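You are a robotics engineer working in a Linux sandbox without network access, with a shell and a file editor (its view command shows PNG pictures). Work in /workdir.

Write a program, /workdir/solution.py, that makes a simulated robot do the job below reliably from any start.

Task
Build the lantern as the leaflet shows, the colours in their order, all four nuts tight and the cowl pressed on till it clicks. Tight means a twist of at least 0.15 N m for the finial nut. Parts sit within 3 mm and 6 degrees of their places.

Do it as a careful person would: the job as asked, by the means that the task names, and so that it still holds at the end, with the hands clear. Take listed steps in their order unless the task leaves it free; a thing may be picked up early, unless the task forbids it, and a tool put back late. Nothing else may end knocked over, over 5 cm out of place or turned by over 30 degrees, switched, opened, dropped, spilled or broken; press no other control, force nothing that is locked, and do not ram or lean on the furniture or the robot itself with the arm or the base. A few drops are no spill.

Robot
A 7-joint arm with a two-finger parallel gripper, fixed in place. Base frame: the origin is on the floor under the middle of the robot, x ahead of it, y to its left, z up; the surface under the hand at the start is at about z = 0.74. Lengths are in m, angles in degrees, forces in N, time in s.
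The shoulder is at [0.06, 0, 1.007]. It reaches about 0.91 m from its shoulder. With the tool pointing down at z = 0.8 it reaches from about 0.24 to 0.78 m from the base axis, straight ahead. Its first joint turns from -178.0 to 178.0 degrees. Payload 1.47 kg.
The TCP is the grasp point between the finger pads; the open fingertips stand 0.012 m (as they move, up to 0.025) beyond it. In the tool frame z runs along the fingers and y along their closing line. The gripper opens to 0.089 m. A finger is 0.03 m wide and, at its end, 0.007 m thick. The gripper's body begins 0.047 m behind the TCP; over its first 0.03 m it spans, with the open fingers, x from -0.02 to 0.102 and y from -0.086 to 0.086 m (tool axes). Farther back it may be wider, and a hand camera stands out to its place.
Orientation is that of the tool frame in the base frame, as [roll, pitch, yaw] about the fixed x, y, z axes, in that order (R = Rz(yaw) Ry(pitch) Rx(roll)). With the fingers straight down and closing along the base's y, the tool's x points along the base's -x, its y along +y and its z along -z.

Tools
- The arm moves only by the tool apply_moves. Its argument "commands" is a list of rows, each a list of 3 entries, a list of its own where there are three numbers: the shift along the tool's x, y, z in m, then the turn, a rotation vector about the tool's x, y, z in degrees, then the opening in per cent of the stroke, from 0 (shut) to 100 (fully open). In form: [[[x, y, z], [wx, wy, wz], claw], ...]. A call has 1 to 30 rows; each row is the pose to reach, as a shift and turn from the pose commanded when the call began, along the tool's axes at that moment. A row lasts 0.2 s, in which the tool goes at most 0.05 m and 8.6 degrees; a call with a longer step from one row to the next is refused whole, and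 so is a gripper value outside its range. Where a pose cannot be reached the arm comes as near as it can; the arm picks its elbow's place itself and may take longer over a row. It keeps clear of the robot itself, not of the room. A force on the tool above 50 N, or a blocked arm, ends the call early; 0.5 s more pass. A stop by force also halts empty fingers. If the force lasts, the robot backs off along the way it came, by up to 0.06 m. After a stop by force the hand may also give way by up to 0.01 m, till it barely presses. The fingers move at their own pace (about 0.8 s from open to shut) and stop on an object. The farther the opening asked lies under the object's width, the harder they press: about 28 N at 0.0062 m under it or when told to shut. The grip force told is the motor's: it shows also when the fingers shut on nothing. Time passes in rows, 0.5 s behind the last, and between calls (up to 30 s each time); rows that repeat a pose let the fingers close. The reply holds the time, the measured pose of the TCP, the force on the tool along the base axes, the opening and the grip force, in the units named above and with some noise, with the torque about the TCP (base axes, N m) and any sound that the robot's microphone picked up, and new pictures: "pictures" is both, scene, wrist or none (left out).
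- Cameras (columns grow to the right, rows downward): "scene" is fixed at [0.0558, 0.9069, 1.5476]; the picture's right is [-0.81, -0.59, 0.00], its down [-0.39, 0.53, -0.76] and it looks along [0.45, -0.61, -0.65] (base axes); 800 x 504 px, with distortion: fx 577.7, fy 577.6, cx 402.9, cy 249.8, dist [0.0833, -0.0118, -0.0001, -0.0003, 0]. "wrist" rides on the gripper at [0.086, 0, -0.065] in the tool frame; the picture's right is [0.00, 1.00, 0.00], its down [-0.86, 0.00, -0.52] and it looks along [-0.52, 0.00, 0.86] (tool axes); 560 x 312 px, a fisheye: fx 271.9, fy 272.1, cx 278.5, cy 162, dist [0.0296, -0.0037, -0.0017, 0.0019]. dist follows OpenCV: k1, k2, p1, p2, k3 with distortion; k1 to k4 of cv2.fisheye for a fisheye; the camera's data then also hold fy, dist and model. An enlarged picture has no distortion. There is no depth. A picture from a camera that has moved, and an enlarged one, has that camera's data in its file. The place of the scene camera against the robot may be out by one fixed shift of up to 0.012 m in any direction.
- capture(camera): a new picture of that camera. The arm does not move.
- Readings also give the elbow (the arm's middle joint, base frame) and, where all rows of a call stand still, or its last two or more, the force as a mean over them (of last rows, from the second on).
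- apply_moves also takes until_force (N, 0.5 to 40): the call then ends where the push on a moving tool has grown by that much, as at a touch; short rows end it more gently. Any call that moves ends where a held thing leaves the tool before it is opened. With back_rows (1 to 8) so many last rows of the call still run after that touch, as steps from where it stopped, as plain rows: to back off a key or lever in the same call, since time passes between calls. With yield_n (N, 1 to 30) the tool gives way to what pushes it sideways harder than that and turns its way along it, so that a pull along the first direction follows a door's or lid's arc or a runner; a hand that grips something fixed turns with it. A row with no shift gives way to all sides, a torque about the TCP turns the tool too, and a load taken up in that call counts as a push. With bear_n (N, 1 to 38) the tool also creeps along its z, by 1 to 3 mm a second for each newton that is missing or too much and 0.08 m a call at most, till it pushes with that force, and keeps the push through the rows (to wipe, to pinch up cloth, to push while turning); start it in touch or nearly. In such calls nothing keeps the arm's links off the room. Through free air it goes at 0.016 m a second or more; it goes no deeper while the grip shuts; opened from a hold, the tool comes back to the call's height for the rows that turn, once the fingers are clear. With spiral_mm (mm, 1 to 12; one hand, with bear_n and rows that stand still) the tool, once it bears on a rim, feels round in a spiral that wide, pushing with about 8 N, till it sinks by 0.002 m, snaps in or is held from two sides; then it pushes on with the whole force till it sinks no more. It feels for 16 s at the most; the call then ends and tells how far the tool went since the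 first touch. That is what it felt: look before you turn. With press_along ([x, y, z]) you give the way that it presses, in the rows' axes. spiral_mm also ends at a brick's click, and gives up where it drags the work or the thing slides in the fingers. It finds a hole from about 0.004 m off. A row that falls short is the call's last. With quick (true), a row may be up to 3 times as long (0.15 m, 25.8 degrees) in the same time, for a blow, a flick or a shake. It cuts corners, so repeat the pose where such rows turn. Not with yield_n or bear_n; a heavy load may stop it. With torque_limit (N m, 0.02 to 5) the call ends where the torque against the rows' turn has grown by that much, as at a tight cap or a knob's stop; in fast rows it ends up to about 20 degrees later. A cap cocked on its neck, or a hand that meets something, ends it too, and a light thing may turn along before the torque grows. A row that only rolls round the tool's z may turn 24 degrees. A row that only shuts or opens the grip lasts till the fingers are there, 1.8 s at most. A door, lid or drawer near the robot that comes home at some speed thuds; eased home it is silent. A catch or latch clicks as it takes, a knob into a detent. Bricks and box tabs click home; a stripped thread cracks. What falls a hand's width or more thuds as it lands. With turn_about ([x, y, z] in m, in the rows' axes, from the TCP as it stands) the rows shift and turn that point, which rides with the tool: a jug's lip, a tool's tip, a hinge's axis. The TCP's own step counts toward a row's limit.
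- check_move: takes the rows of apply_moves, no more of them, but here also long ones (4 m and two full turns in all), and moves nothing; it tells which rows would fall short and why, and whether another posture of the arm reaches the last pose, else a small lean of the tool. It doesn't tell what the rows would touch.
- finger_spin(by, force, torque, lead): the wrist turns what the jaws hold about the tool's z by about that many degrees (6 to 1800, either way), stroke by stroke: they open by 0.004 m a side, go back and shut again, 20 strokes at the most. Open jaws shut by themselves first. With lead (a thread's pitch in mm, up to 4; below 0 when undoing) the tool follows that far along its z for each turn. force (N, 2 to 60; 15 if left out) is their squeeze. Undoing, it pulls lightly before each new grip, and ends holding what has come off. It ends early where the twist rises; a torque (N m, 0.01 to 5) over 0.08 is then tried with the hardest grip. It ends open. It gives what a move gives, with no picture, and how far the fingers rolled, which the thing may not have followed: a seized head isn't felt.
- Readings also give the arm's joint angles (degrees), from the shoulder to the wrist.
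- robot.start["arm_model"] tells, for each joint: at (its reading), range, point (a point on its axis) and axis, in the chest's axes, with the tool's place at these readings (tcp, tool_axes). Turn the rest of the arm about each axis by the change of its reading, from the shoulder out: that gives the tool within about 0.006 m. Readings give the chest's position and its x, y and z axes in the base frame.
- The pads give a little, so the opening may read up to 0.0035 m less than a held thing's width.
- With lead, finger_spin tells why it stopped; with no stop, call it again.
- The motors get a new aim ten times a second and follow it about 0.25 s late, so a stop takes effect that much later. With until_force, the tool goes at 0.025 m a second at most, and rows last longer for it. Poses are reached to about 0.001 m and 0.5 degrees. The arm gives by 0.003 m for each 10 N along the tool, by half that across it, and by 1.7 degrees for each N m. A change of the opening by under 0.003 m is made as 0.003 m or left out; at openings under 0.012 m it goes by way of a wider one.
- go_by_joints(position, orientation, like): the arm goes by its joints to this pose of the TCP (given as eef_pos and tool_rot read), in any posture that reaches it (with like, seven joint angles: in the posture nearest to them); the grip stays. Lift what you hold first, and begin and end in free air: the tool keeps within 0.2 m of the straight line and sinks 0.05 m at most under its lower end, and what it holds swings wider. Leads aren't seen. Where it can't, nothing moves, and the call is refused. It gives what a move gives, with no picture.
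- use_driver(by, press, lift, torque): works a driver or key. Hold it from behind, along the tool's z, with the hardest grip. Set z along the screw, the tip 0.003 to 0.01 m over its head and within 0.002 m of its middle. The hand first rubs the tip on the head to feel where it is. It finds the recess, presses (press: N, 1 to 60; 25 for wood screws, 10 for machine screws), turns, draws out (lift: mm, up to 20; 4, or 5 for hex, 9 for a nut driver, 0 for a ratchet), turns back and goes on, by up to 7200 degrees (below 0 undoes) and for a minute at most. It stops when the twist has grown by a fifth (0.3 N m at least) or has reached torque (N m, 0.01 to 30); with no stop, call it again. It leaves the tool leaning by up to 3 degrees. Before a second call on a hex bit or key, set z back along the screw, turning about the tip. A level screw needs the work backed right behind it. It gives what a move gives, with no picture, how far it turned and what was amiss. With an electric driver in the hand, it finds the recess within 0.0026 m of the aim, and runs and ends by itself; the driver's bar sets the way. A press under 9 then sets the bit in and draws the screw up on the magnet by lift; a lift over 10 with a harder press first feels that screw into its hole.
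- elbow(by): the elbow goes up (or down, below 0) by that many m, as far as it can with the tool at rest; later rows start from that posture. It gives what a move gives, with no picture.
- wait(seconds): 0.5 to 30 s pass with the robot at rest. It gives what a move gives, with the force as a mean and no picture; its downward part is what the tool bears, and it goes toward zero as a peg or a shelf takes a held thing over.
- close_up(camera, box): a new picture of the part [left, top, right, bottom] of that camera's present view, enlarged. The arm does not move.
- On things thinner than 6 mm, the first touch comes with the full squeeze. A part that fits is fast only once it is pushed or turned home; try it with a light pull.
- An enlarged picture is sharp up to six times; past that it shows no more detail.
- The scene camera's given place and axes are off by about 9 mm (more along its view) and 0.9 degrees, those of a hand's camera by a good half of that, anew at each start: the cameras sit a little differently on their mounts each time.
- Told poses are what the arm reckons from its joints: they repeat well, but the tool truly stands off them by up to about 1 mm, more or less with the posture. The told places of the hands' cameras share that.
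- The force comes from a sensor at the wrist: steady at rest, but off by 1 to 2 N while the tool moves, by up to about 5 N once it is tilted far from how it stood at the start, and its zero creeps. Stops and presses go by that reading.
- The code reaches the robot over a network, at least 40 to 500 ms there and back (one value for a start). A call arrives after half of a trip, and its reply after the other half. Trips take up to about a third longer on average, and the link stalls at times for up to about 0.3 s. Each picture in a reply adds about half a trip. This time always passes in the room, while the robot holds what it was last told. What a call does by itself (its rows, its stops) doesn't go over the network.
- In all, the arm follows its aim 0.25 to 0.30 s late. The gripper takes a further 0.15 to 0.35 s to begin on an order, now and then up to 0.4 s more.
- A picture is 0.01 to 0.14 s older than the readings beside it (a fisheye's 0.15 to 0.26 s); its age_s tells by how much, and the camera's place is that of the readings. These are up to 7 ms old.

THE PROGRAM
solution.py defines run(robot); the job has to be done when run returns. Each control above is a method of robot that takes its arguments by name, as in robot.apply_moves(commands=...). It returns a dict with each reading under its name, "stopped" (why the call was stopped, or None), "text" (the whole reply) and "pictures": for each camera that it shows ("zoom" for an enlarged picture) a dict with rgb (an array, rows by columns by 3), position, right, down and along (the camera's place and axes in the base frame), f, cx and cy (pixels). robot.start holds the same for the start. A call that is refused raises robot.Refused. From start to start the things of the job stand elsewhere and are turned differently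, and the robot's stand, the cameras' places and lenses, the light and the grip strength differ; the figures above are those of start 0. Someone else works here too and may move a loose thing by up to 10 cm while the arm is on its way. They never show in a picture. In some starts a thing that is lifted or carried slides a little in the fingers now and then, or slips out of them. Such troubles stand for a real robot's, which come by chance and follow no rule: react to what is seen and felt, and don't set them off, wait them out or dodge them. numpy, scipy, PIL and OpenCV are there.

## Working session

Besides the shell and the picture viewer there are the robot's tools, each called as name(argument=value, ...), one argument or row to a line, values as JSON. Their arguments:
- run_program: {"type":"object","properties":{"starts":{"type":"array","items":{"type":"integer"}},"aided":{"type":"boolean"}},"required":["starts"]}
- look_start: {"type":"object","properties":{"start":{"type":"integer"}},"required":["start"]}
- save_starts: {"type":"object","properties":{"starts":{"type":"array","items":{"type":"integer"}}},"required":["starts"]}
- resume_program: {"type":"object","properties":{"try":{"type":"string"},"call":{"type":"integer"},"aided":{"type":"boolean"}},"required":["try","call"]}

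Start 0 reads:
t: 0.0
eef_pos: [0.4001, 0.184, 1.0647]
tool_rot: [179.9, 0.1, 179.9]
wrist_force: [0.0, 0.0, 0.0]
torque: [0.0, 0.0, 0.0]
width: 0.0888
finger_force: 0.1
joint angles: [74.3, -23.9, -37.4, 118.9, -14.4, 80.7, -138.2]
elbow: [0.069, -0.0858, 1.2918]
chest position: [-0.0001, 0.0, 1.007]
chest axes: [[1.0, 0.0, 0.0], [0.0, 1.0, 0.0], [0.0, 0.0, 1.0]]
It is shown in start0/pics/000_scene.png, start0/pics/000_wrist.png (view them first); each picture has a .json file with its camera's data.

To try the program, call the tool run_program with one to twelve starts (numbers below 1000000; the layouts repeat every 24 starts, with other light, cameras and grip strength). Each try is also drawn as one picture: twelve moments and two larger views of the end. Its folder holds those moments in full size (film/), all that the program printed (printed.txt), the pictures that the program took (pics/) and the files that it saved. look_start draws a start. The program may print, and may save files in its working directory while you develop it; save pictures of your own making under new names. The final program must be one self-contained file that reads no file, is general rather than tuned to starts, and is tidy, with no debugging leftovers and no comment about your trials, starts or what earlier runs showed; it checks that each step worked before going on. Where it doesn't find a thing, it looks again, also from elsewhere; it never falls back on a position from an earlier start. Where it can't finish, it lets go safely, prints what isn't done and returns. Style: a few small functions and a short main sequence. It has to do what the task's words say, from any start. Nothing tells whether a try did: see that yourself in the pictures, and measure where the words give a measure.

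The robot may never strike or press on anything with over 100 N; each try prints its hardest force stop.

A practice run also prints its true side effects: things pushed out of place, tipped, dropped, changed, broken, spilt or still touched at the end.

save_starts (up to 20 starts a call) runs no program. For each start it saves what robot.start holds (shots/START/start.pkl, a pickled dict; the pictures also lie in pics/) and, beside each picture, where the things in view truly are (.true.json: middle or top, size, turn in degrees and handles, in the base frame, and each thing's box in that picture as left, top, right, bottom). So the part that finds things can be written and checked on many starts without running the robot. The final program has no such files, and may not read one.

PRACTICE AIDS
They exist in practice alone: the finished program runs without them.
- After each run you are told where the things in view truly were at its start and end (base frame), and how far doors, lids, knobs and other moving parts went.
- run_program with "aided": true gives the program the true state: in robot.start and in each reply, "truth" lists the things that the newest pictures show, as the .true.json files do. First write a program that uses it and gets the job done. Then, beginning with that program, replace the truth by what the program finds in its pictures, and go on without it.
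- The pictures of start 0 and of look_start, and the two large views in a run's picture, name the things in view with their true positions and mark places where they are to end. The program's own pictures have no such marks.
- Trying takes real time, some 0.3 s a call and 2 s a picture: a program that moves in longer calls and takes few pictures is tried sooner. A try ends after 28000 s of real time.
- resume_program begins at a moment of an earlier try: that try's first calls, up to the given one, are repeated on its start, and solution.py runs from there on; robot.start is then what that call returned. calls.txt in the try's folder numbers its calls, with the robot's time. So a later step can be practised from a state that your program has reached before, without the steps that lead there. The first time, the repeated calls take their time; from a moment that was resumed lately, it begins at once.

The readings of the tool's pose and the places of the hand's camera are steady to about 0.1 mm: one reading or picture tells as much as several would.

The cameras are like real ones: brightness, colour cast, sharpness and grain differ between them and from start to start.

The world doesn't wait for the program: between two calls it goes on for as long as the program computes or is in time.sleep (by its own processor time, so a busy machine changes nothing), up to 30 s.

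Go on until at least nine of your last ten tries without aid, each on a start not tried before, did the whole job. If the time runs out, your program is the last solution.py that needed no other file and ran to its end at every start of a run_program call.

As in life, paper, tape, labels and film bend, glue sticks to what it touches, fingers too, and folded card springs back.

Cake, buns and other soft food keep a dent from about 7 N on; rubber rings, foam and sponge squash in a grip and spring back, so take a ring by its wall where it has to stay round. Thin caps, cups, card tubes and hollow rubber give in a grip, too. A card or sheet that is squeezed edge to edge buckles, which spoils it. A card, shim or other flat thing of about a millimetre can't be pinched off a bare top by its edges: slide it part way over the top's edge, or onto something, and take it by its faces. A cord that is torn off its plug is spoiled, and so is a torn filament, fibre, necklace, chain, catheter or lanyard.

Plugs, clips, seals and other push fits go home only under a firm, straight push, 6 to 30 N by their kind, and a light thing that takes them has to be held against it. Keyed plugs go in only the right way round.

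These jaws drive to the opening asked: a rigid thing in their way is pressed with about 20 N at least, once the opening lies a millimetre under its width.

```bash
cd /workdir; ls -laR . | head -50; cat start0/pics/*.json; nproc; python3 -c "import cv2, scipy, numpy; print(cv2.__version__, scipy.__version__, numpy.__version__)"
```

```text
.:
total 16
drwxr-xr-x  4 agent agent 4096 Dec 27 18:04 .
drwxr-xr-x 22 root  root  4096 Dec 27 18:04 ..
drwxr-xr-x  2 agent agent 4096 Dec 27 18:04 pics
drwxr-xr-x  3 agent agent 4096 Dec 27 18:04 start0

./pics:
total 8
drwxr-xr-x 2 agent agent 4096 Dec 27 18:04 .
drwxr-xr-x 4 agent agent 4096 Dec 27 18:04 ..

./start0:
total 12
drwxr-xr-x 3 agent agent 4096 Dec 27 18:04 .
drwxr-xr-x 4 agent agent 4096 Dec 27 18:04 ..
drwxr-xr-x 2 agent agent 4096 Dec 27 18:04 pics

./start0/pics:
total 900
drwxr-xr-x 2 agent agent   4096 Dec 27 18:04 .
drwxr-xr-x 3 agent agent   4096 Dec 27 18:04 ..
-rw-r--r-- 1 agent agent    277 Jan  1  1970 000_scene.json
-rw-r--r-- 1 agent agent 645288 Jan  1  1970 000_scene.png
-rw-r--r-- 1 agent agent    271 Jan  1  1970 000_wrist.json
-rw-r--r-- 1 agent agent 256021 Jan  1  1970 000_wrist.png
{"position": [0.0558, 0.9069, 1.5476], "right": [-0.8054, -0.5927, 0.0], "down": [-0.3871, 0.526, -0.7573], "along": [0.4488, -0.6099, -0.6531], "f": 577.7, "cx": 402.9, "cy": 249.8, "fy": 577.6, "dist": [0.0833, -0.0118, -0.0001, -0.0003, 0], "model": "radial", "age_s": 0.03}{"position": [0.3137, 0.1832, 1.1292], "right": [0.0007, 1.0, 0.0016], "down": [0.8551, -0.0015, 0.5185], "along": [0.5185, 0.001, -0.8551], "f": 271.9, "cx": 278.5, "cy": 162.0, "fy": 272.1, "dist": [0.0296, -0.0037, -0.0017, 0.0019], "model": "fisheye", "age_s": 0.243}2
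4.12.0 1.16.1 2.3.5
```

View /workdir/start0/pics/000_scene.png

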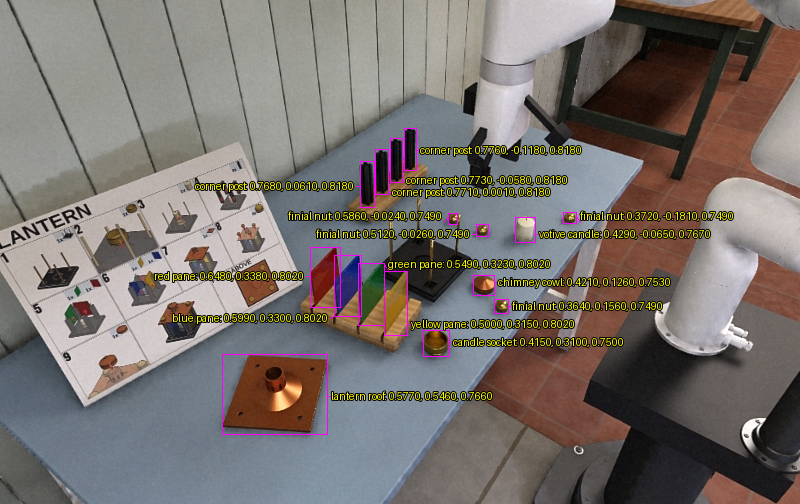

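View /workdir/start0/pics/000_wrist.png

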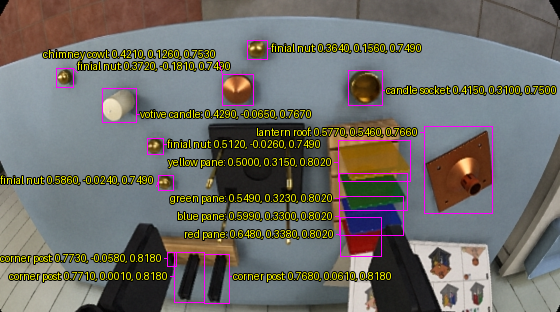

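save_starts(
  starts=[0,1,2,3,4,5,6,7,8,9,10,11,12,13,14,15,16,17,18,19],
)

```text
shots/0: start.pkl, pics/000_scene.true.json, pics/000_wrist.true.json
shots/1: start.pkl, pics/000_scene.true.json, pics/000_wrist.true.json
shots/2: start.pkl, pics/000_scene.true.json, pics/000_wrist.true.json
shots/3: start.pkl, pics/000_scene.true.json, pics/000_wrist.true.json
shots/4: start.pkl, pics/000_scene.true.json, pics/000_wrist.true.json
shots/5: start.pkl, pics/000_scene.true.json, pics/000_wrist.true.json
shots/6: start.pkl, pics/000_scene.true.json, pics/000_wrist.true.json
shots/7: start.pkl, pics/000_scene.true.json, pics/000_wrist.true.json
shots/8: start.pkl, pics/000_scene.true.json, pics/000_wrist.true.json
shots/9: start.pkl, pics/000_scene.true.json, pics/000_wrist.true.json
shots/10: start.pkl, pics/000_scene.true.json, pics/000_wrist.true.json
shots/11: start.pkl, pics/000_scene.true.json, pics/000_wrist.true.json
shots/12: start.pkl, pics/000_scene.true.json, pics/000_wrist.true.json
shots/13: start.pkl, pics/000_scene.true.json, pics/000_wrist.true.json
shots/14: start.pkl, pics/000_scene.true.json, pics/000_wrist.true.json
shots/15: start.pkl, pics/000_scene.true.json, pics/000_wrist.true.json
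shots/16: start.pkl, pics/000_scene.true.json, pics/000_wrist.true.json
shots/17: start.pkl, pics/000_scene.true.json, pics/000_wrist.true.json
shots/18: start.pkl, pics/000_scene.true.json, pics/000_wrist.true.json
shots/19: start.pkl, pics/000_scene.true.json, pics/000_wrist.true.json
```

```bash
cd /workdir; ls -R shots | head -30; cat shots/0/pics/*.true.json; python3 -c "
import pickle
d=pickle.load(open('shots/0/start.pkl','rb'))
for k,v in d.items():
    if k!='pictures': print(k,v)
    else:
        for c,p in v.items(): print(c,{a:(b if a!='rgb' else b.shape) for a,b in p.items()})
"
```

```text
shots:
0
1
10
11
12
13
14
15
16
17
18
19
2
3
4
5
6
7
8
9

shots/0:
pics
start.pkl

shots/0/pics:
000_scene.json
000_scene.png
000_scene.true.json
{"time_s": 0.0, "things": [{"name": "candle socket", "centre": [0.415, 0.31, 0.75], "size": [0.045, 0.045, 0.02], "yaw": -162.0, "tilt": 0, "foot_top_z": [0.74, 0.76], "box": [423, 330, 449, 356]}, {"name": "votive candle", "centre": [0.429, -0.065, 0.767], "size": [0.037, 0.037, 0.054], "yaw": 36.0, "tilt": 0, "foot_top_z": [0.74, 0.794], "box": [515, 217, 535, 242]}, {"name": "corner post", "centre": [0.768, 0.061, 0.818], "size": [0.02, 0.02, 0.105], "yaw": -87.0, "tilt": 0, "foot_top_z": [0.765, 0.87], "box": [360, 161, 374, 207]}, {"name": "blue pane", "centre": [0.599, 0.33, 0.802], "size": [0.083, 0.004, 0.1], "yaw": -81.0, "tilt": 0, "foot_top_z": [0.752, 0.852], "box": [334, 255, 361, 316]}, {"name": "corner post", "centre": [0.771, 0.001, 0.818], "size": [0.02, 0.02, 0.105], "yaw": -87.0, "tilt": 0, "foot_top_z": [0.765, 0.87], "box": [375, 149, 388, 194]}, {"name": "yellow pane", "centre": [0.5, 0.315, 0.802], "size": [0.083, 0.004, 0.1], "yaw": -81.0, "tilt": 0, "foot_top_z": [0.752, 0.852], "box": [384, 271, 407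, 335]}, {"name": "corner post", "centre": [0.773, -0.058, 0.818], "size": [0.02, 0.02, 0.105], "yaw": -87.0, "tilt": 0, "foot_top_z": [0.765, 0.87], "box": [390, 138, 402, 182]}, {"name": "red pane", "centre": [0.648, 0.338, 0.802], "size": [0.083, 0.004, 0.1], "yaw": -81.0, "tilt": 0, "foot_top_z": [0.752, 0.852], "box": [310, 247, 340, 307]}, {"name": "corner post", "centre": [0.776, -0.118, 0.818], "size": [0.02, 0.02, 0.105], "yaw": -87.0, "tilt": 0, "foot_top_z": [0.765, 0.87], "box": [404, 128, 416, 170]}, {"name": "green pane", "centre": [0.549, 0.323, 0.802], "size": [0.083, 0.004, 0.1], "yaw": -81.0, "tilt": 0, "foot_top_z": [0.752, 0.852], "box": [358, 263, 384, 325]}, {"name": "lantern roof", "centre": [0.577, 0.546, 0.766], "size": [0.14, 0.14, 0.052], "yaw": -149.0, "tilt": 0, "foot_top_z": [0.74, 0.792], "handles": [[0.577, 0.546, 0.777]], "box": [222, 354, 327, 434]}, {"name": "finial nut", "centre": [0.364, 0.156, 0.749], "size": [0.025, 0.025, 0.019], "yaw": 130.0, "tilt": 0, "foot_top_z": [0.74, 0.759], "box": [494, 299, 508, 313]}, {"name": "finial nut", "centre": [0.372, -0.181, 0.749], "size": [0.025, 0.025, 0.019], "yaw": -75.0, "tilt": 0, "foot_top_z": [0.74, 0.759], "box": [563, 212, 576, 223]}, {"name": "finial nut", "centre": [0.586, -0.024, 0.749], "size": [0.025, 0.025, 0.019], "yaw": 74.0, "tilt": 0, "foot_top_z": [0.74, 0.759], "box": [448, 213, 457, 224]}, {"name": "finial nut", "centre": [0.512, -0.026, 0.749], "size": [0.025, 0.025, 0.019], "yaw": -81.0, "tilt": 0, "foot_top_z": [0.74, 0.759], "box": [476, 224, 488, 236]}, {"name": "chimney cowl", "centre": [0.421, 0.126, 0.753], "size": [0.042, 0.042, 0.027], "yaw": -85.0, "tilt": 0, "foot_top_z": [0.74, 0.767], "box": [473, 275, 494, 295]}]}{"time_s": 0.0, "things": [{"name": "candle socket",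 "centre": [0.415, 0.31, 0.75], "size": [0.045, 0.045, 0.02], "yaw": -162.0, "tilt": 0, "foot_top_z": [0.74, 0.76], "box": [348, 70, 382, 105]}, {"name": "votive candle", "centre": [0.429, -0.065, 0.767], "size": [0.037, 0.037, 0.054], "yaw": 36.0, "tilt": 0, "foot_top_z": [0.74, 0.794], "box": [102, 88, 136, 122]}, {"name": "corner post", "centre": [0.768, 0.061, 0.818], "size": [0.02, 0.02, 0.105], "yaw": -87.0, "tilt": 0, "foot_top_z": [0.765, 0.87], "box": [204, 254, 229, 303]}, {"name": "blue pane", "centre": [0.599, 0.33, 0.802], "size": [0.083, 0.004, 0.1], "yaw": -81.0, "tilt": 0, "foot_top_z": [0.752, 0.852], "box": [339, 196, 403, 235]}, {"name": "corner post", "centre": [0.771, 0.001, 0.818], "size": [0.02, 0.02, 0.105], "yaw": -87.0, "tilt": 0, "foot_top_z": [0.765, 0.87], "box": [174, 252, 204, 302]}, {"name": "yellow pane", "centre": [0.5, 0.315, 0.802], "size": [0.083, 0.004, 0.1], "yaw": -81.0, "tilt": 0, "foot_top_z": [0.752, 0.852], "box": [338, 140, 410, 181]}, {"name": "corner post", "centre": [0.773, -0.058, 0.818], "size": [0.02, 0.02, 0.105], "yaw": -87.0, "tilt": 0, "foot_top_z": [0.765, 0.87], "box": [167, 252, 176, 266]}, {"name": "red pane", "centre": [0.648, 0.338, 0.802], "size": [0.083, 0.004, 0.1], "yaw": -81.0, "tilt": 0, "foot_top_z": [0.752, 0.852], "box": [340, 217, 381, 256]}, {"name": "corner post", "centre": [0.776, -0.118, 0.818], "size": [0.02, 0.02, 0.105], "yaw": -87.0, "tilt": 0, "foot_top_z": [0.765, 0.87]}, {"name": "green pane", "centre": [0.549, 0.323, 0.802], "size": [0.083, 0.004, 0.1], "yaw": -81.0, "tilt": 0, "foot_top_z": [0.752, 0.852], "box": [339, 173, 407, 210]}, {"name": "lantern roof", "centre": [0.577, 0.546, 0.766], "size": [0.14, 0.14, 0.052], "yaw": -149.0, "tilt": 0, "foot_top_z": [0.74, 0.792], "handles": [[0.577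, 0.546, 0.777]], "box": [424, 126, 492, 213]}, {"name": "finial nut", "centre": [0.364, 0.156, 0.749], "size": [0.025, 0.025, 0.019], "yaw": 130.0, "tilt": 0, "foot_top_z": [0.74, 0.759], "box": [247, 40, 267, 59]}, {"name": "finial nut", "centre": [0.372, -0.181, 0.749], "size": [0.025, 0.025, 0.019], "yaw": -75.0, "tilt": 0, "foot_top_z": [0.74, 0.759], "box": [56, 68, 73, 87]}, {"name": "finial nut", "centre": [0.586, -0.024, 0.749], "size": [0.025, 0.025, 0.019], "yaw": 74.0, "tilt": 0, "foot_top_z": [0.74, 0.759], "box": [158, 175, 173, 190]}, {"name": "finial nut", "centre": [0.512, -0.026, 0.749], "size": [0.025, 0.025, 0.019], "yaw": -81.0, "tilt": 0, "foot_top_z": [0.74, 0.759], "box": [147, 138, 163, 154]}, {"name": "chimney cowl", "centre": [0.421, 0.126, 0.753], "size": [0.042, 0.042, 0.027], "yaw": -85.0, "tilt": 0, "foot_top_z": [0.74, 0.767], "box": [222, 74, 253, 105]}]}stopped None
text t: 0.0
eef_pos: [0.4001, 0.184, 1.0647]
tool_rot: [179.9, 0.1, 179.9]
wrist_force: [0.0, 0.0, 0.0]
torque: [0.0, 0.0, 0.0]
width: 0.0888
finger_force: 0.1
joint angles: [74.3, -23.9, -37.4, 118.9, -14.4, 80.7, -138.2]
elbow: [0.069, -0.0858, 1.2918]
chest position: [-0.0001, 0.0, 1.007]
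chest axes: [[1.0, 0.0, 0.0], [0.0, 1.0, 0.0], [0.0, 0.0, 1.0]]
t 0.0
eef_pos [0.4001, 0.184, 1.0647]
tool_rot [179.9, 0.1, 179.9]
wrist_force [0.0, 0.0, 0.0]
torque [0.0, 0.0, 0.0]
width 0.0888
finger_force 0.1
joint angles [74.3, -23.9, -37.4, 118.9, -14.4, 80.7, -138.2]
elbow [0.069, -0.0858, 1.2918]
chest position [-0.0001, 0.0, 1.007]
chest axes [[1.0, 0.0, 0.0], [0.0, 1.0, 0.0], [0.0, 0.0, 1.0]]
scene {'position': array([0.0558, 0.9069, 1.5476]), 'right': array([-0.8054, -0.5927,  0.    ]), 'down': array([-0.3871,  0.526 , -0.7573]), 'along': array([ 0.4488, -0.6099, -0.6531]), 'f': 577.7, 'cx': 402.9, 'cy': 249.8, 'fy': 577.6, 'dist': array([ 0.0833, -0.0118, -0.0001, -0.0003,  0.    ]), 'model': 'radial', 'age_s': 0.03, 'rgb': (504, 800, 3)}
wrist {'position': array([0.3137, 0.1832, 1.1292]), 'right': array([7.0e-04, 1.0e+00, 1.6e-03]), 'down': array([ 0.8551, -0.0015,  0.5185]), 'along': array([ 0.5185,  0.001 , -0.8551]), 'f': 271.9, 'cx': 278.5, 'cy': 162.0, 'fy': 272.1, 'dist': array([ 0.0296, -0.0037, -0.0017,  0.0019]), 'model': 'fisheye', 'age_s': 0.243, 'rgb': (312, 560, 3)}
arm_model {'at': [74.34, -23.88, -37.36, 118.86, -14.4, 80.71, -138.16], 'range': [[-175.0, 175.0], [-116.0, 118.0], [-175.0, 175.0], [-3.0, 181.0], [-175.0, 175.0], [-95.0, 178.0], [-175.0, 175.0]], 'point': [[0.06, 0.0, 0.0], [0.06, 0.0, 0.0], [0.028, -0.1142, 0.2679], [0.069, -0.0861, 0.2848], [0.3429, 0.1328, 0.3043], [0.3429, 0.1328, 0.3043], [0.3997, 0.1835, 0.2075]], 'axis': [[0.0, 0.0, 1.0], [-0.9629, 0.2699, 0.0], [-0.1093, -0.3898, 0.9144], [-0.6157, 0.7487, 0.2457], [0.7362, 0.6577, -0.1594], [-0.6662, 0.7458, 0.0001], [0.0014, 0.0014, -1.0]], 'slides': [False, False, False, False, False, False, False], 'tcp': [0.3999, 0.1838, 0.0577], 'tool_axes': [[-1.0, 0.0012, -0.0014],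 [0.0012, 1.0, 0.0014], [0.0014, 0.0014, -1.0]]}
```

save_starts(
  starts=[20,21,22,23,24,25,26,27,28,29,30,31,32,33,34,35,36,37,38,39],
)

```text
shots/20: start.pkl, pics/000_scene.true.json, pics/000_wrist.true.json
shots/21: start.pkl, pics/000_scene.true.json, pics/000_wrist.true.json
shots/22: start.pkl, pics/000_scene.true.json, pics/000_wrist.true.json
shots/23: start.pkl, pics/000_scene.true.json, pics/000_wrist.true.json
shots/24: start.pkl, pics/000_scene.true.json, pics/000_wrist.true.json
shots/25: start.pkl, pics/000_scene.true.json, pics/000_wrist.true.json
shots/26: start.pkl, pics/000_scene.true.json, pics/000_wrist.true.json
shots/27: start.pkl, pics/000_scene.true.json, pics/000_wrist.true.json
shots/28: start.pkl, pics/000_scene.true.json, pics/000_wrist.true.json
shots/29: start.pkl, pics/000_scene.true.json, pics/000_wrist.true.json
shots/30: start.pkl, pics/000_scene.true.json, pics/000_wrist.true.json
shots/31: start.pkl, pics/000_scene.true.json, pics/000_wrist.true.json
shots/32: start.pkl, pics/000_scene.true.json, pics/000_wrist.true.json
shots/33: start.pkl, pics/000_scene.true.json, pics/000_wrist.true.json
shots/34: start.pkl, pics/000_scene.true.json, pics/000_wrist.true.json
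shots/35: start.pkl, pics/000_scene.true.json, pics/000_wrist.true.json
shots/36: start.pkl, pics/000_scene.true.json, pics/000_wrist.true.json
shots/37: start.pkl, pics/000_scene.true.json, pics/000_wrist.true.json
shots/38: start.pkl, pics/000_scene.true.json, pics/000_wrist.true.json
shots/39: start.pkl, pics/000_scene.true.json, pics/000_wrist.true.json
```

```bash
cd /workdir; mkdir -p v; cat > mont.py <<'E'
import sys,pickle,numpy as np,cv2
def mont(ims,cols,out):
    h=max(i.shape[0] for i in ims);w=max(i.shape[1] for i in ims)
    rows=(len(ims)+cols-1)//cols
    M=np.zeros((rows*h,cols*w,3),np.uint8)
    for k,i in enumerate(ims):
        M[k//cols*h:k//cols*h+i.shape[0],k%cols*w:k%cols*w+i.shape[1]]=i
    cv2.imwrite(out,M[...,::-1])
E
python3 -c "
from mont import *
S=[pickle.load(open(f'shots/{i}/start.pkl','rb')) for i in range(20)]
mont([s['scene']['rgb'] if 'scene' in s else s['pictures']['scene']['rgb'] for s in S[:6]],2,'v/m1.png')
mont([s['pictures']['scene']['rgb'] for s in S[6:12]],2,'v/m2.png')
mont([s['pictures']['wrist']['rgb'] for s in S[:12]],3,'v/m3.png')
for s in S: print(s['eef_pos'],s['tool_rot'],s['chest position'],s['pictures']['scene']['position'],s['joint angles'])
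"
```

```text
[0.4001, 0.184, 1.0647] [179.9, 0.1, 179.9] [-0.0001, 0.0, 1.007] [0.0558 0.9069 1.5476] [74.3, -23.9, -37.4, 118.9, -14.4, 80.7, -138.2]
[0.1948, 0.3011, 1.0604] [-179.8, 0.0, -180.0] [-0.0, -0.0, 1.007] [0.188  1.0598 1.4575] [65.9, -29.0, 0.0, 128.7, -0.1, 80.5, -114.1]
[0.294, 0.4279, 1.006] [179.9, 0.0, 179.9] [-0.0001, 0.0001, 1.0069] [ 0.1531 -0.3271  1.6485] [57.3, 2.1, 4.1, 108.0, -0.1, 69.8, -118.4]
[0.3039, 0.2958, 1.0535] [-179.9, -0.1, -180.0] [-0.0, 0.0001, 1.0071] [-0.0298 -0.5245  1.492 ] [49.1, -18.5, 1.1, 121.4, 0.4, 77.2, -129.8]
[0.4242, 0.3179, 1.0488] [-179.9, 0.0, 179.9] [-0.0, 0.0, 1.0069] [ 0.1232 -0.6762  1.8792] [40.4, 0.8, 0.8, 102.6, -0.1, 76.7, -138.7]
[0.2838, 0.2545, 1.036] [180.0, 0.0, -180.0] [0.0001, 0.0, 1.007] [0.2292 1.0127 1.5198] [47.7, -27.4, 0.8, 131.5, 0.4, 75.8, -131.7]
[0.4261, -0.1793, 1.0625] [-180.0, -0.2, 180.0] [-0.0001, 0.0, 1.007] [-0.1257  0.7269  1.4196] [-42.6, -14.3, 14.5, 115.7, 3.5, 78.4, 150.8]
[0.3757, 0.1546, 1.0168] [-180.0, 0.0, -180.0] [-0.0001, -0.0, 1.0069] [0.1174 1.3268 1.6405] [66.1, -30.1, -32.7, 132.0, -16.4, 74.6, -138.5]
[0.4128, 0.2086, 1.0496] [-179.9, 0.0, -179.9] [0.0001, -0.0, 1.007] [0.1308 1.0096 1.4913] [59.5, -15.0, -25.4, 117.3, -6.6, 76.5, -143.6]
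[0.4704, 0.1006, 1.0118] [-180.0, 0.0, -180.0] [-0.0001, 0.0, 1.0071] [0.2235 0.9105 1.383 ] [94.5, -34.0, -65.7, 118.9, -31.4, 78.5, -139.9]
[0.4617, 0.0351, 1.0113] [179.9, 0.1, 180.0] [-0.0, -0.0002, 1.007] [0.1267 0.7947 1.6522] [88.9, -45.9, -63.0, 121.5, -39.9, 84.9, -140.7]
[0.2937, 0.3332, 1.0059] [179.9, 0.0, 179.9] [-0.0001, 0.0, 1.0069] [ 0.0772 -0.3913  1.5617] [55.0, -13.4, 0.0, 124.6, 0.1, 68.7, -125.1]
[0.3409, 0.2774, 0.9956] [-179.9, 0.0, 179.8] [-0.0001, -0.0, 1.007] [0.2863 1.0288 1.4857] [43.4, -15.3, 1.2, 128.1, 0.2, 67.4, -135.4]
[0.2975, 0.3921, 1.0478] [180.0, 0.0, -180.0] [0.0002, 0.0, 1.0071] [0.3234 0.8532 1.6416] [57.9, -4.1, 0.8, 108.3, 0.1, 75.9, -121.3]
[0.474, -0.0286, 0.9851] [180.0, -0.1, -180.0] [-0.0001, 0.0, 1.0071] [0.2015 1.0182 1.5717] [87.2, -53.3, -67.5, 121.7, -47.9, 87.0, -144.7]
[0.4432, 0.1098, 1.021] [-180.0, 0.0, 180.0] [-0.0001, -0.0001, 1.007] [ 0.3106 -0.5396  1.491 ] [91.4, -37.3, -59.1, 121.9, -31.8, 81.0, -136.1]
[0.4116, -0.0322, 1.0382] [180.0, 0.1, 180.0] [-0.0001, 0.0001, 1.0069] [0.1485 0.5413 1.6765] [72.4, -52.5, -52.0, 125.8, -38.8, 92.3, -147.4]
[0.3552, 0.1204, 1.0326] [-180.0, 0.0, -179.9] [-0.0002, 0.0001, 1.007] [0.1913 0.9976 1.5869] [67.9, -39.9, -34.1, 134.0, -21.3, 81.3, -136.2]
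[0.4621, -0.0151, 0.9828] [179.7, -0.2, -180.0] [-0.0, -0.0002, 1.0071] [0.2406 0.7238 1.7076] [84.5, 61.7, -115.2, 123.4, 53.0, 93.3, 133.7]
[0.5028, -0.1805, 0.9879] [-180.0, 0.0, 180.0] [0.0001, 0.0001, 1.007] [0.2228 1.0681 1.4128] [-16.2, 0.8, -6.0, 112.5, 0.1, 66.7, 157.8]
```

View /workdir/v/m1.png

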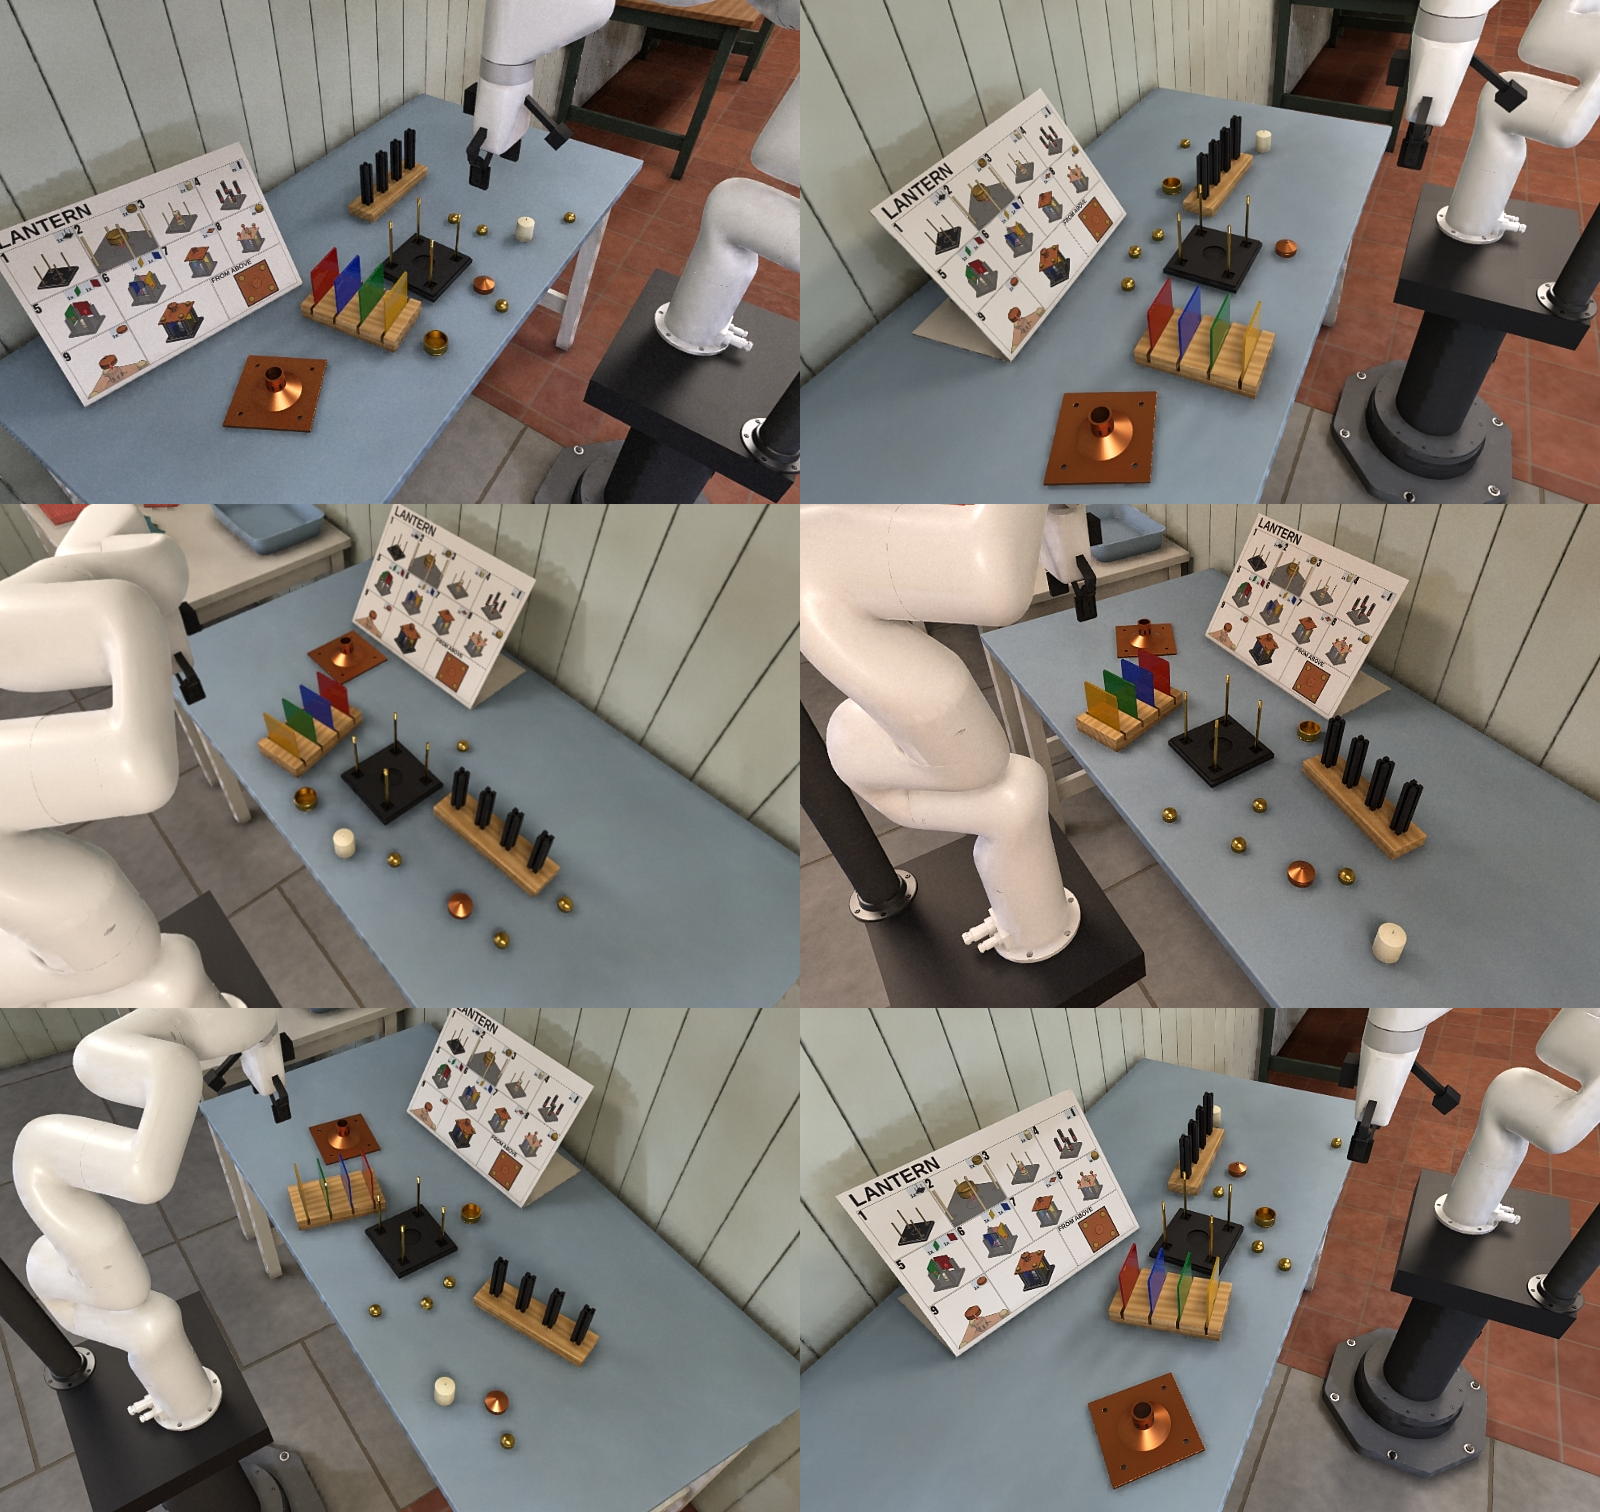

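View /workdir/v/m2.png

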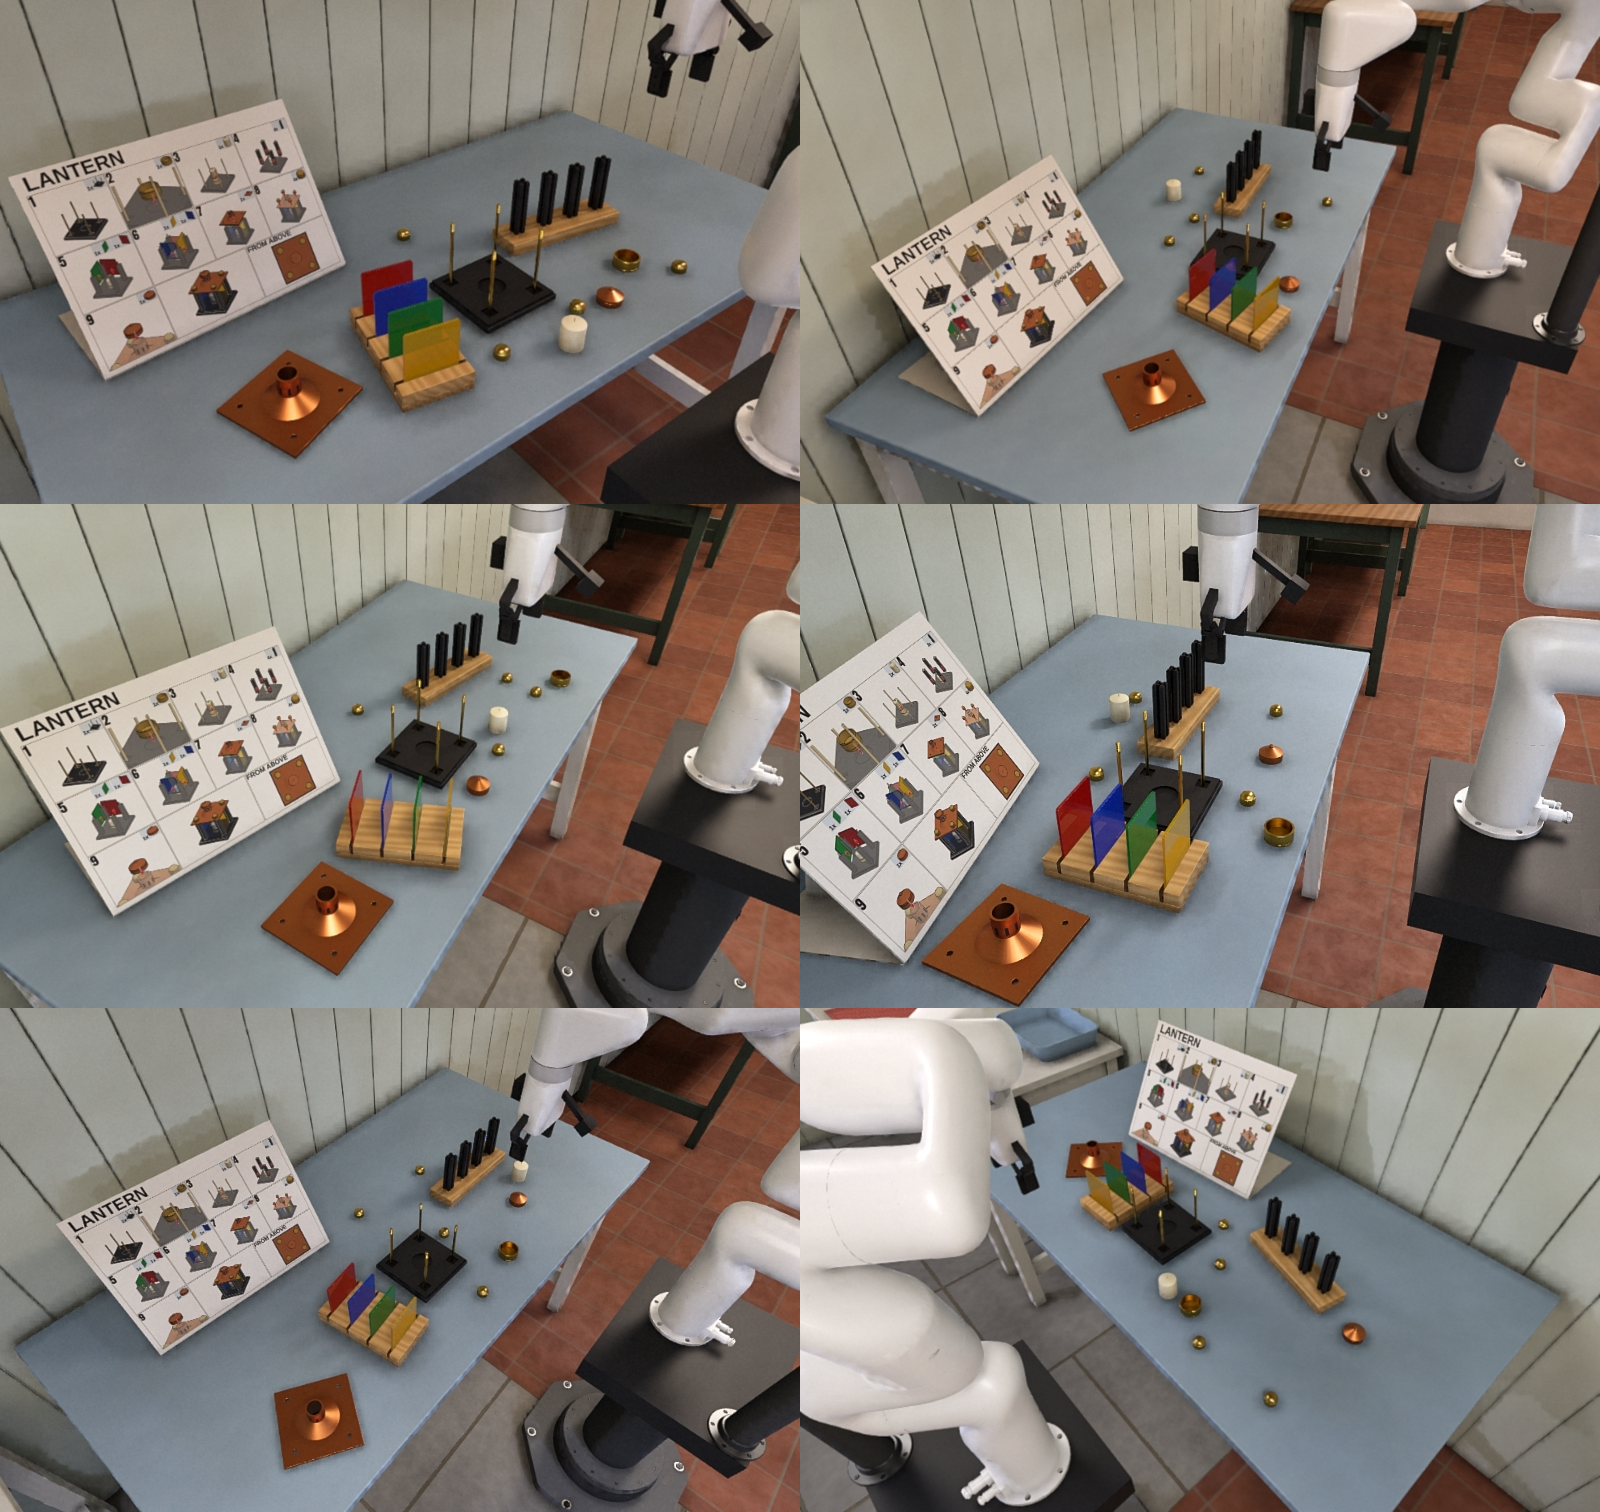

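View /workdir/v/m3.png

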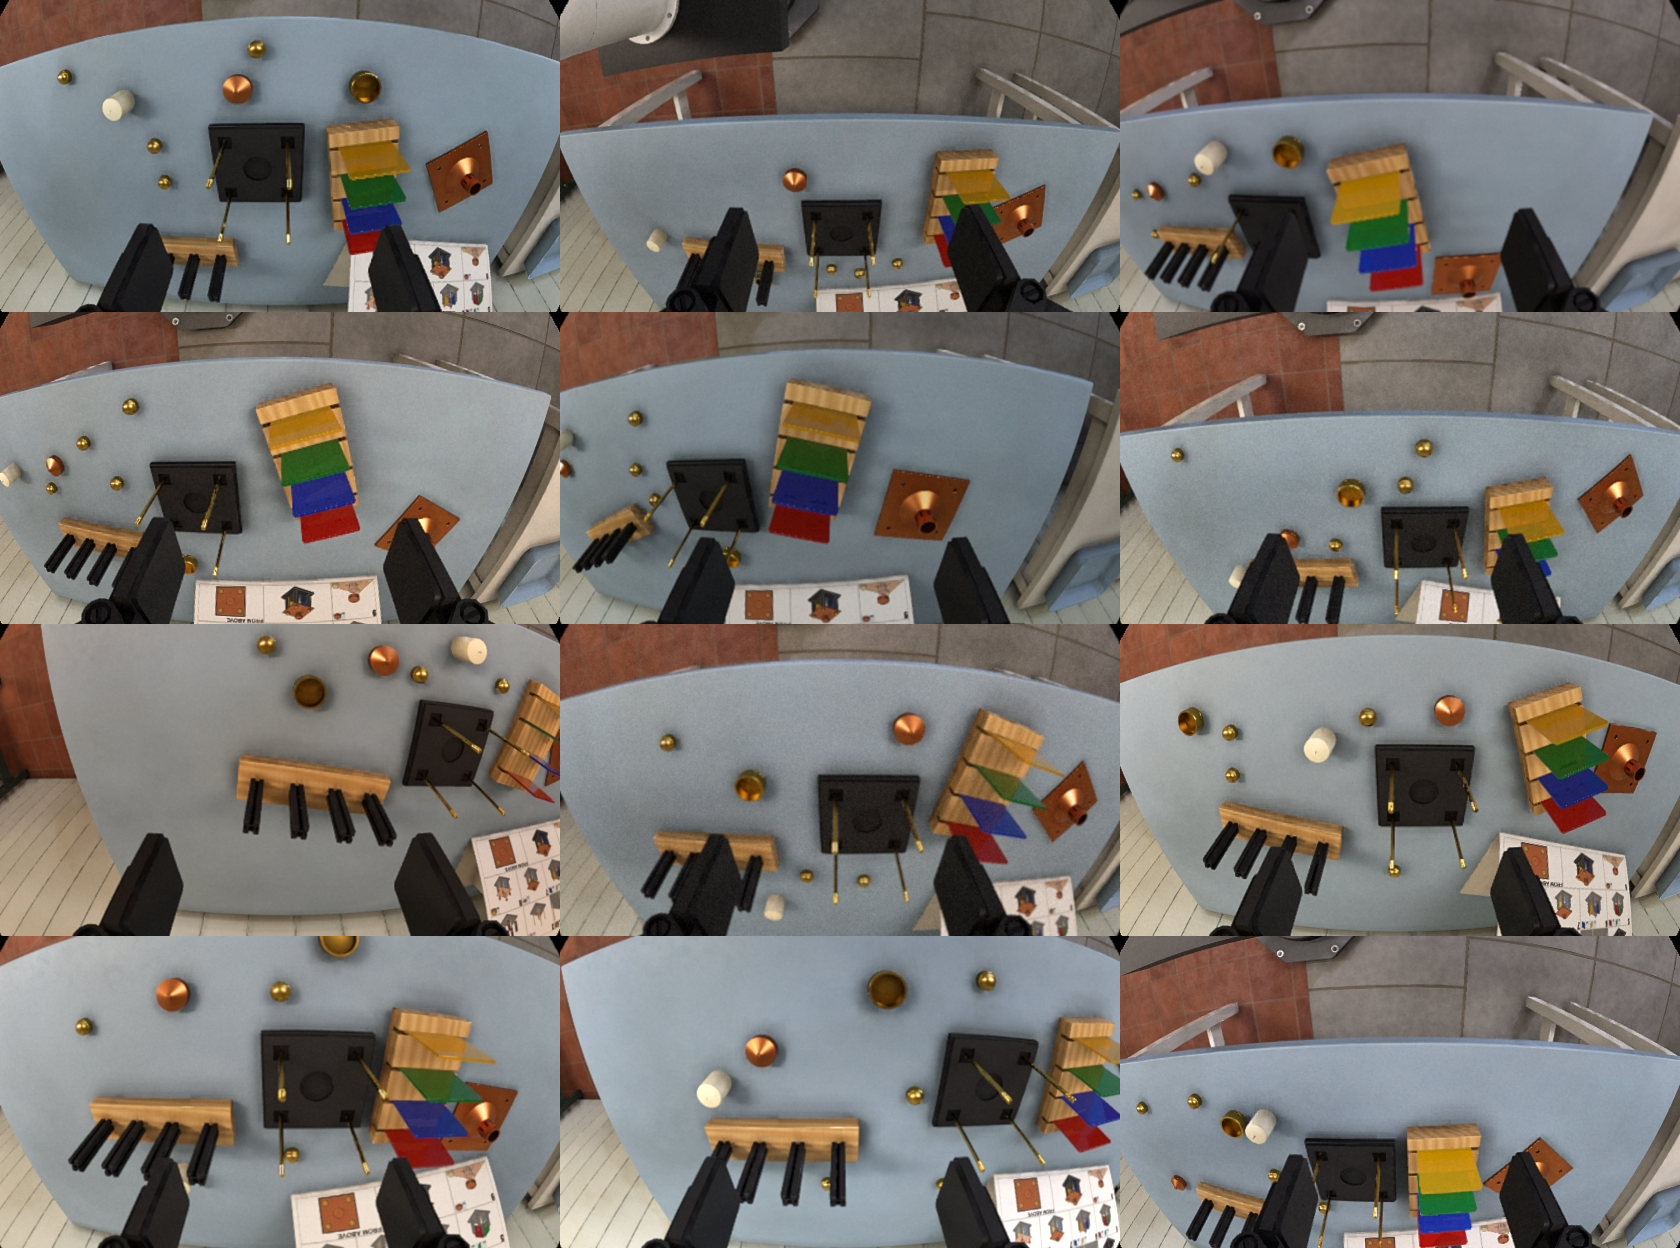

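```bash
cd /workdir; cat > solution.py <<'E'
import numpy as np, cv2
def run(robot):
    print(robot.start.keys())
    print(robot.start.get('truth'))
    for n,b in enumerate([[0,90,350,390],[20,150,190,290],[130,110,300,250],[60,230,230,370],[160,180,340,320],[420,190,570,340],[490,140,630,260],[340,250,490,410],[210,340,370,470],[540,230,700,360]]):
        r=robot.close_up(camera='scene',box=b)
        print(r['text']); print({k:(v if k!='rgb' else v.shape) for k,v in r['pictures']['zoom'].items()})
E
```

```text
(no output)
```

run_program(
  starts=[6],
  aided=true,
)

```text
start 6: the program ran to its end; ended at 4 s after 10 calls; force stops 0; side effects: none; picture: runs/003_start6/film.png
truly, at the start (base frame, m): candle socket middle [0.425, -0.143, 0.75], turned 89.0 degrees; votive candle middle [0.338, 0.088, 0.767], turned 63.0 degrees; corner post middle [0.588, -0.039, 0.818], turned -98.0 degrees; blue pane middle [0.49, 0.289, 0.802], turned -101.0 degrees; corner post middle [0.579, -0.099, 0.818], turned -98.0 degrees; yellow pane middle [0.392, 0.309, 0.802], turned -101.0 degrees; corner post middle [0.571, -0.158, 0.818], turned -98.0 degrees; red pane middle [0.539, 0.279, 0.802], turned -101.0 degrees; corner post middle [0.562, -0.217, 0.818], turned -98.0 degrees; green pane middle [0.441, 0.299, 0.802], turned -101.0 degrees; lantern roof middle [0.488, 0.477, 0.766], turned -69.0 degrees; finial nut middle [0.382, 0.186, 0.749], turned 70.0 degrees; finial nut middle [0.389, 0.018, 0.749], turned -5.0 degrees; finial nut middle [0.727, 0.115, 0.749], turned 124.0 degrees; finial nut middle [0.362, -0.201, 0.749], turned -17.0 degrees; chimney cowl middle [0.375, -0.041, 0.753], turned 36.0 degrees
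truly, at the end (base frame, m): candle socket middle [0.425, -0.143, 0.75], turned 89.0 degrees; votive candle middle [0.338, 0.088, 0.767], turned 63.0 degrees; corner post middle [0.588, -0.039, 0.818], turned -98.0 degrees; blue pane middle [0.49, 0.289, 0.802], turned -101.0 degrees; corner post middle [0.579, -0.099, 0.818], turned -98.0 degrees; yellow pane middle [0.392, 0.309, 0.802], turned -101.0 degrees; corner post middle [0.571, -0.158, 0.818], turned -98.0 degrees; red pane middle [0.539, 0.279, 0.802], turned -101.0 degrees; corner post middle [0.562, -0.217, 0.818], turned -98.0 degrees; green pane middle [0.441, 0.299, 0.802], turned -101.0 degrees; lantern roof middle [0.488, 0.477, 0.766], turned -69.0 degrees; finial nut middle [0.382, 0.186, 0.749], turned 70.0 degrees; finial nut middle [0.389, 0.018, 0.749], turned -5.0 degrees; finial nut middle [0.727, 0.115, 0.749], turned 124.0 degrees; finial nut middle [0.362, -0.201, 0.749], turned -17.0 degrees; chimney cowl middle [0.375, -0.041, 0.753], turned 36.0 degrees
 'cy': 360.1, 'age_s': 0.092, 'rgb': (506, 800, 3)}
3.63 times; it has an f, cx and cy of its own
{'position': array([-0.1257,  0.7269,  1.4196]), 'right': array([-0.5826, -0.8128,  0.    ]), 'down': array([-0.4604,  0.33  , -0.8241]), 'along': array([ 0.6698, -0.4801, -0.5665]), 'f': 2428.6, 'cx': 1074.4, 'cy': 504.6, 'age_s': 0.108, 'rgb': (506, 800, 3)}
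3.64 times; it has an f, cx and cy of its own
{'position': array([-0.1257,  0.7269,  1.4196]), 'right': array([-0.5826, -0.8128,  0.    ]), 'down': array([-0.4604,  0.33  , -0.8241]), 'along': array([ 0.6698, -0.4801, -0.5665]), 'f': 2432.7, 'cx': 1322.5, 'cy': 71.6, 'age_s': 0.124, 'rgb': (506, 800, 3)}
3.62 times; it has an f, cx and cy of its own
{'position': array([-0.1257,  0.7269,  1.4196]), 'right': array([-0.5826, -0.8128,  0.    ]), 'down': array([-0.4604,  0.33  , -0.8241]), 'along': array([ 0.6698, -0.4801, -0.5665]), 'f': 2418.8, 'cx': 948.0, 'cy': 252.0, 'age_s': 0.073, 'rgb': (506, 800, 3)}
3.37 times; it has an f, cx and cy of its own
{'position': array([-0.1257,  0.7269,  1.4196]), 'right': array([-0.5826, -0.8128,  0.    ]), 'down': array([-0.4604,  0.33  , -0.8241]), 'along': array([ 0.6698, -0.4801, -0.5665]), 'f': 2257.1, 'cx': 90.6, 'cy': 201.6, 'age_s': 0.089, 'rgb': (506, 800, 3)}
4.23 times; it has an f, cx and cy of its own
{'position': array([-0.1257,  0.7269,  1.4196]), 'right': array([-0.5826, -0.8128,  0.    ]), 'down': array([-0.4604,  0.33  , -0.8241]), 'along': array([ 0.6698, -0.4801, -0.5665]), 'f': 2827.0, 'cx': -259.1, 'cy': 462.5, 'age_s': 0.105, 'rgb': (506, 800, 3)}
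3.17 times; it has an f, cx and cy of its own
{'position': array([-0.1257,  0.7269,  1.4196]), 'right': array([-0.5826, -0.8128,  0.    ]), 'down': array([-0.4604,  0.33  , -0.8241]), 'along': array([ 0.6698, -0.4801, -0.5665]), 'f': 2122.1, 'cx': 361.5, 'cy': -0.6, 'age_s': 0.064, 'rgb': (506, 800, 3)}
3.92 times; it has an f, cx and cy of its own
{'position': array([-0.1257,  0.7269,  1.4196]), 'right': array([-0.5826, -0.8128,  0.    ]), 'down': array([-0.4604,  0.33  , -0.8241]), 'along': array([ 0.6698, -0.4801, -0.5665]), 'f': 2624.9, 'cx': 839.2, 'cy': -351.3, 'age_s': 0.07, 'rgb': (506, 800, 3)}
3.91 times; it has an f, cx and cy of its own
{'position': array([-0.1257,  0.7269,  1.4196]), 'right': array([-0.5826, -0.8128,  0.    ]), 'down': array([-0.4604,  0.33  , -0.8241]), 'along': array([ 0.6698, -0.4801, -0.5665]), 'f': 2615.1, 'cx': -438.7, 'cy': 76.9, 'age_s': 0.086, 'rgb': (506, 800, 3)}
```

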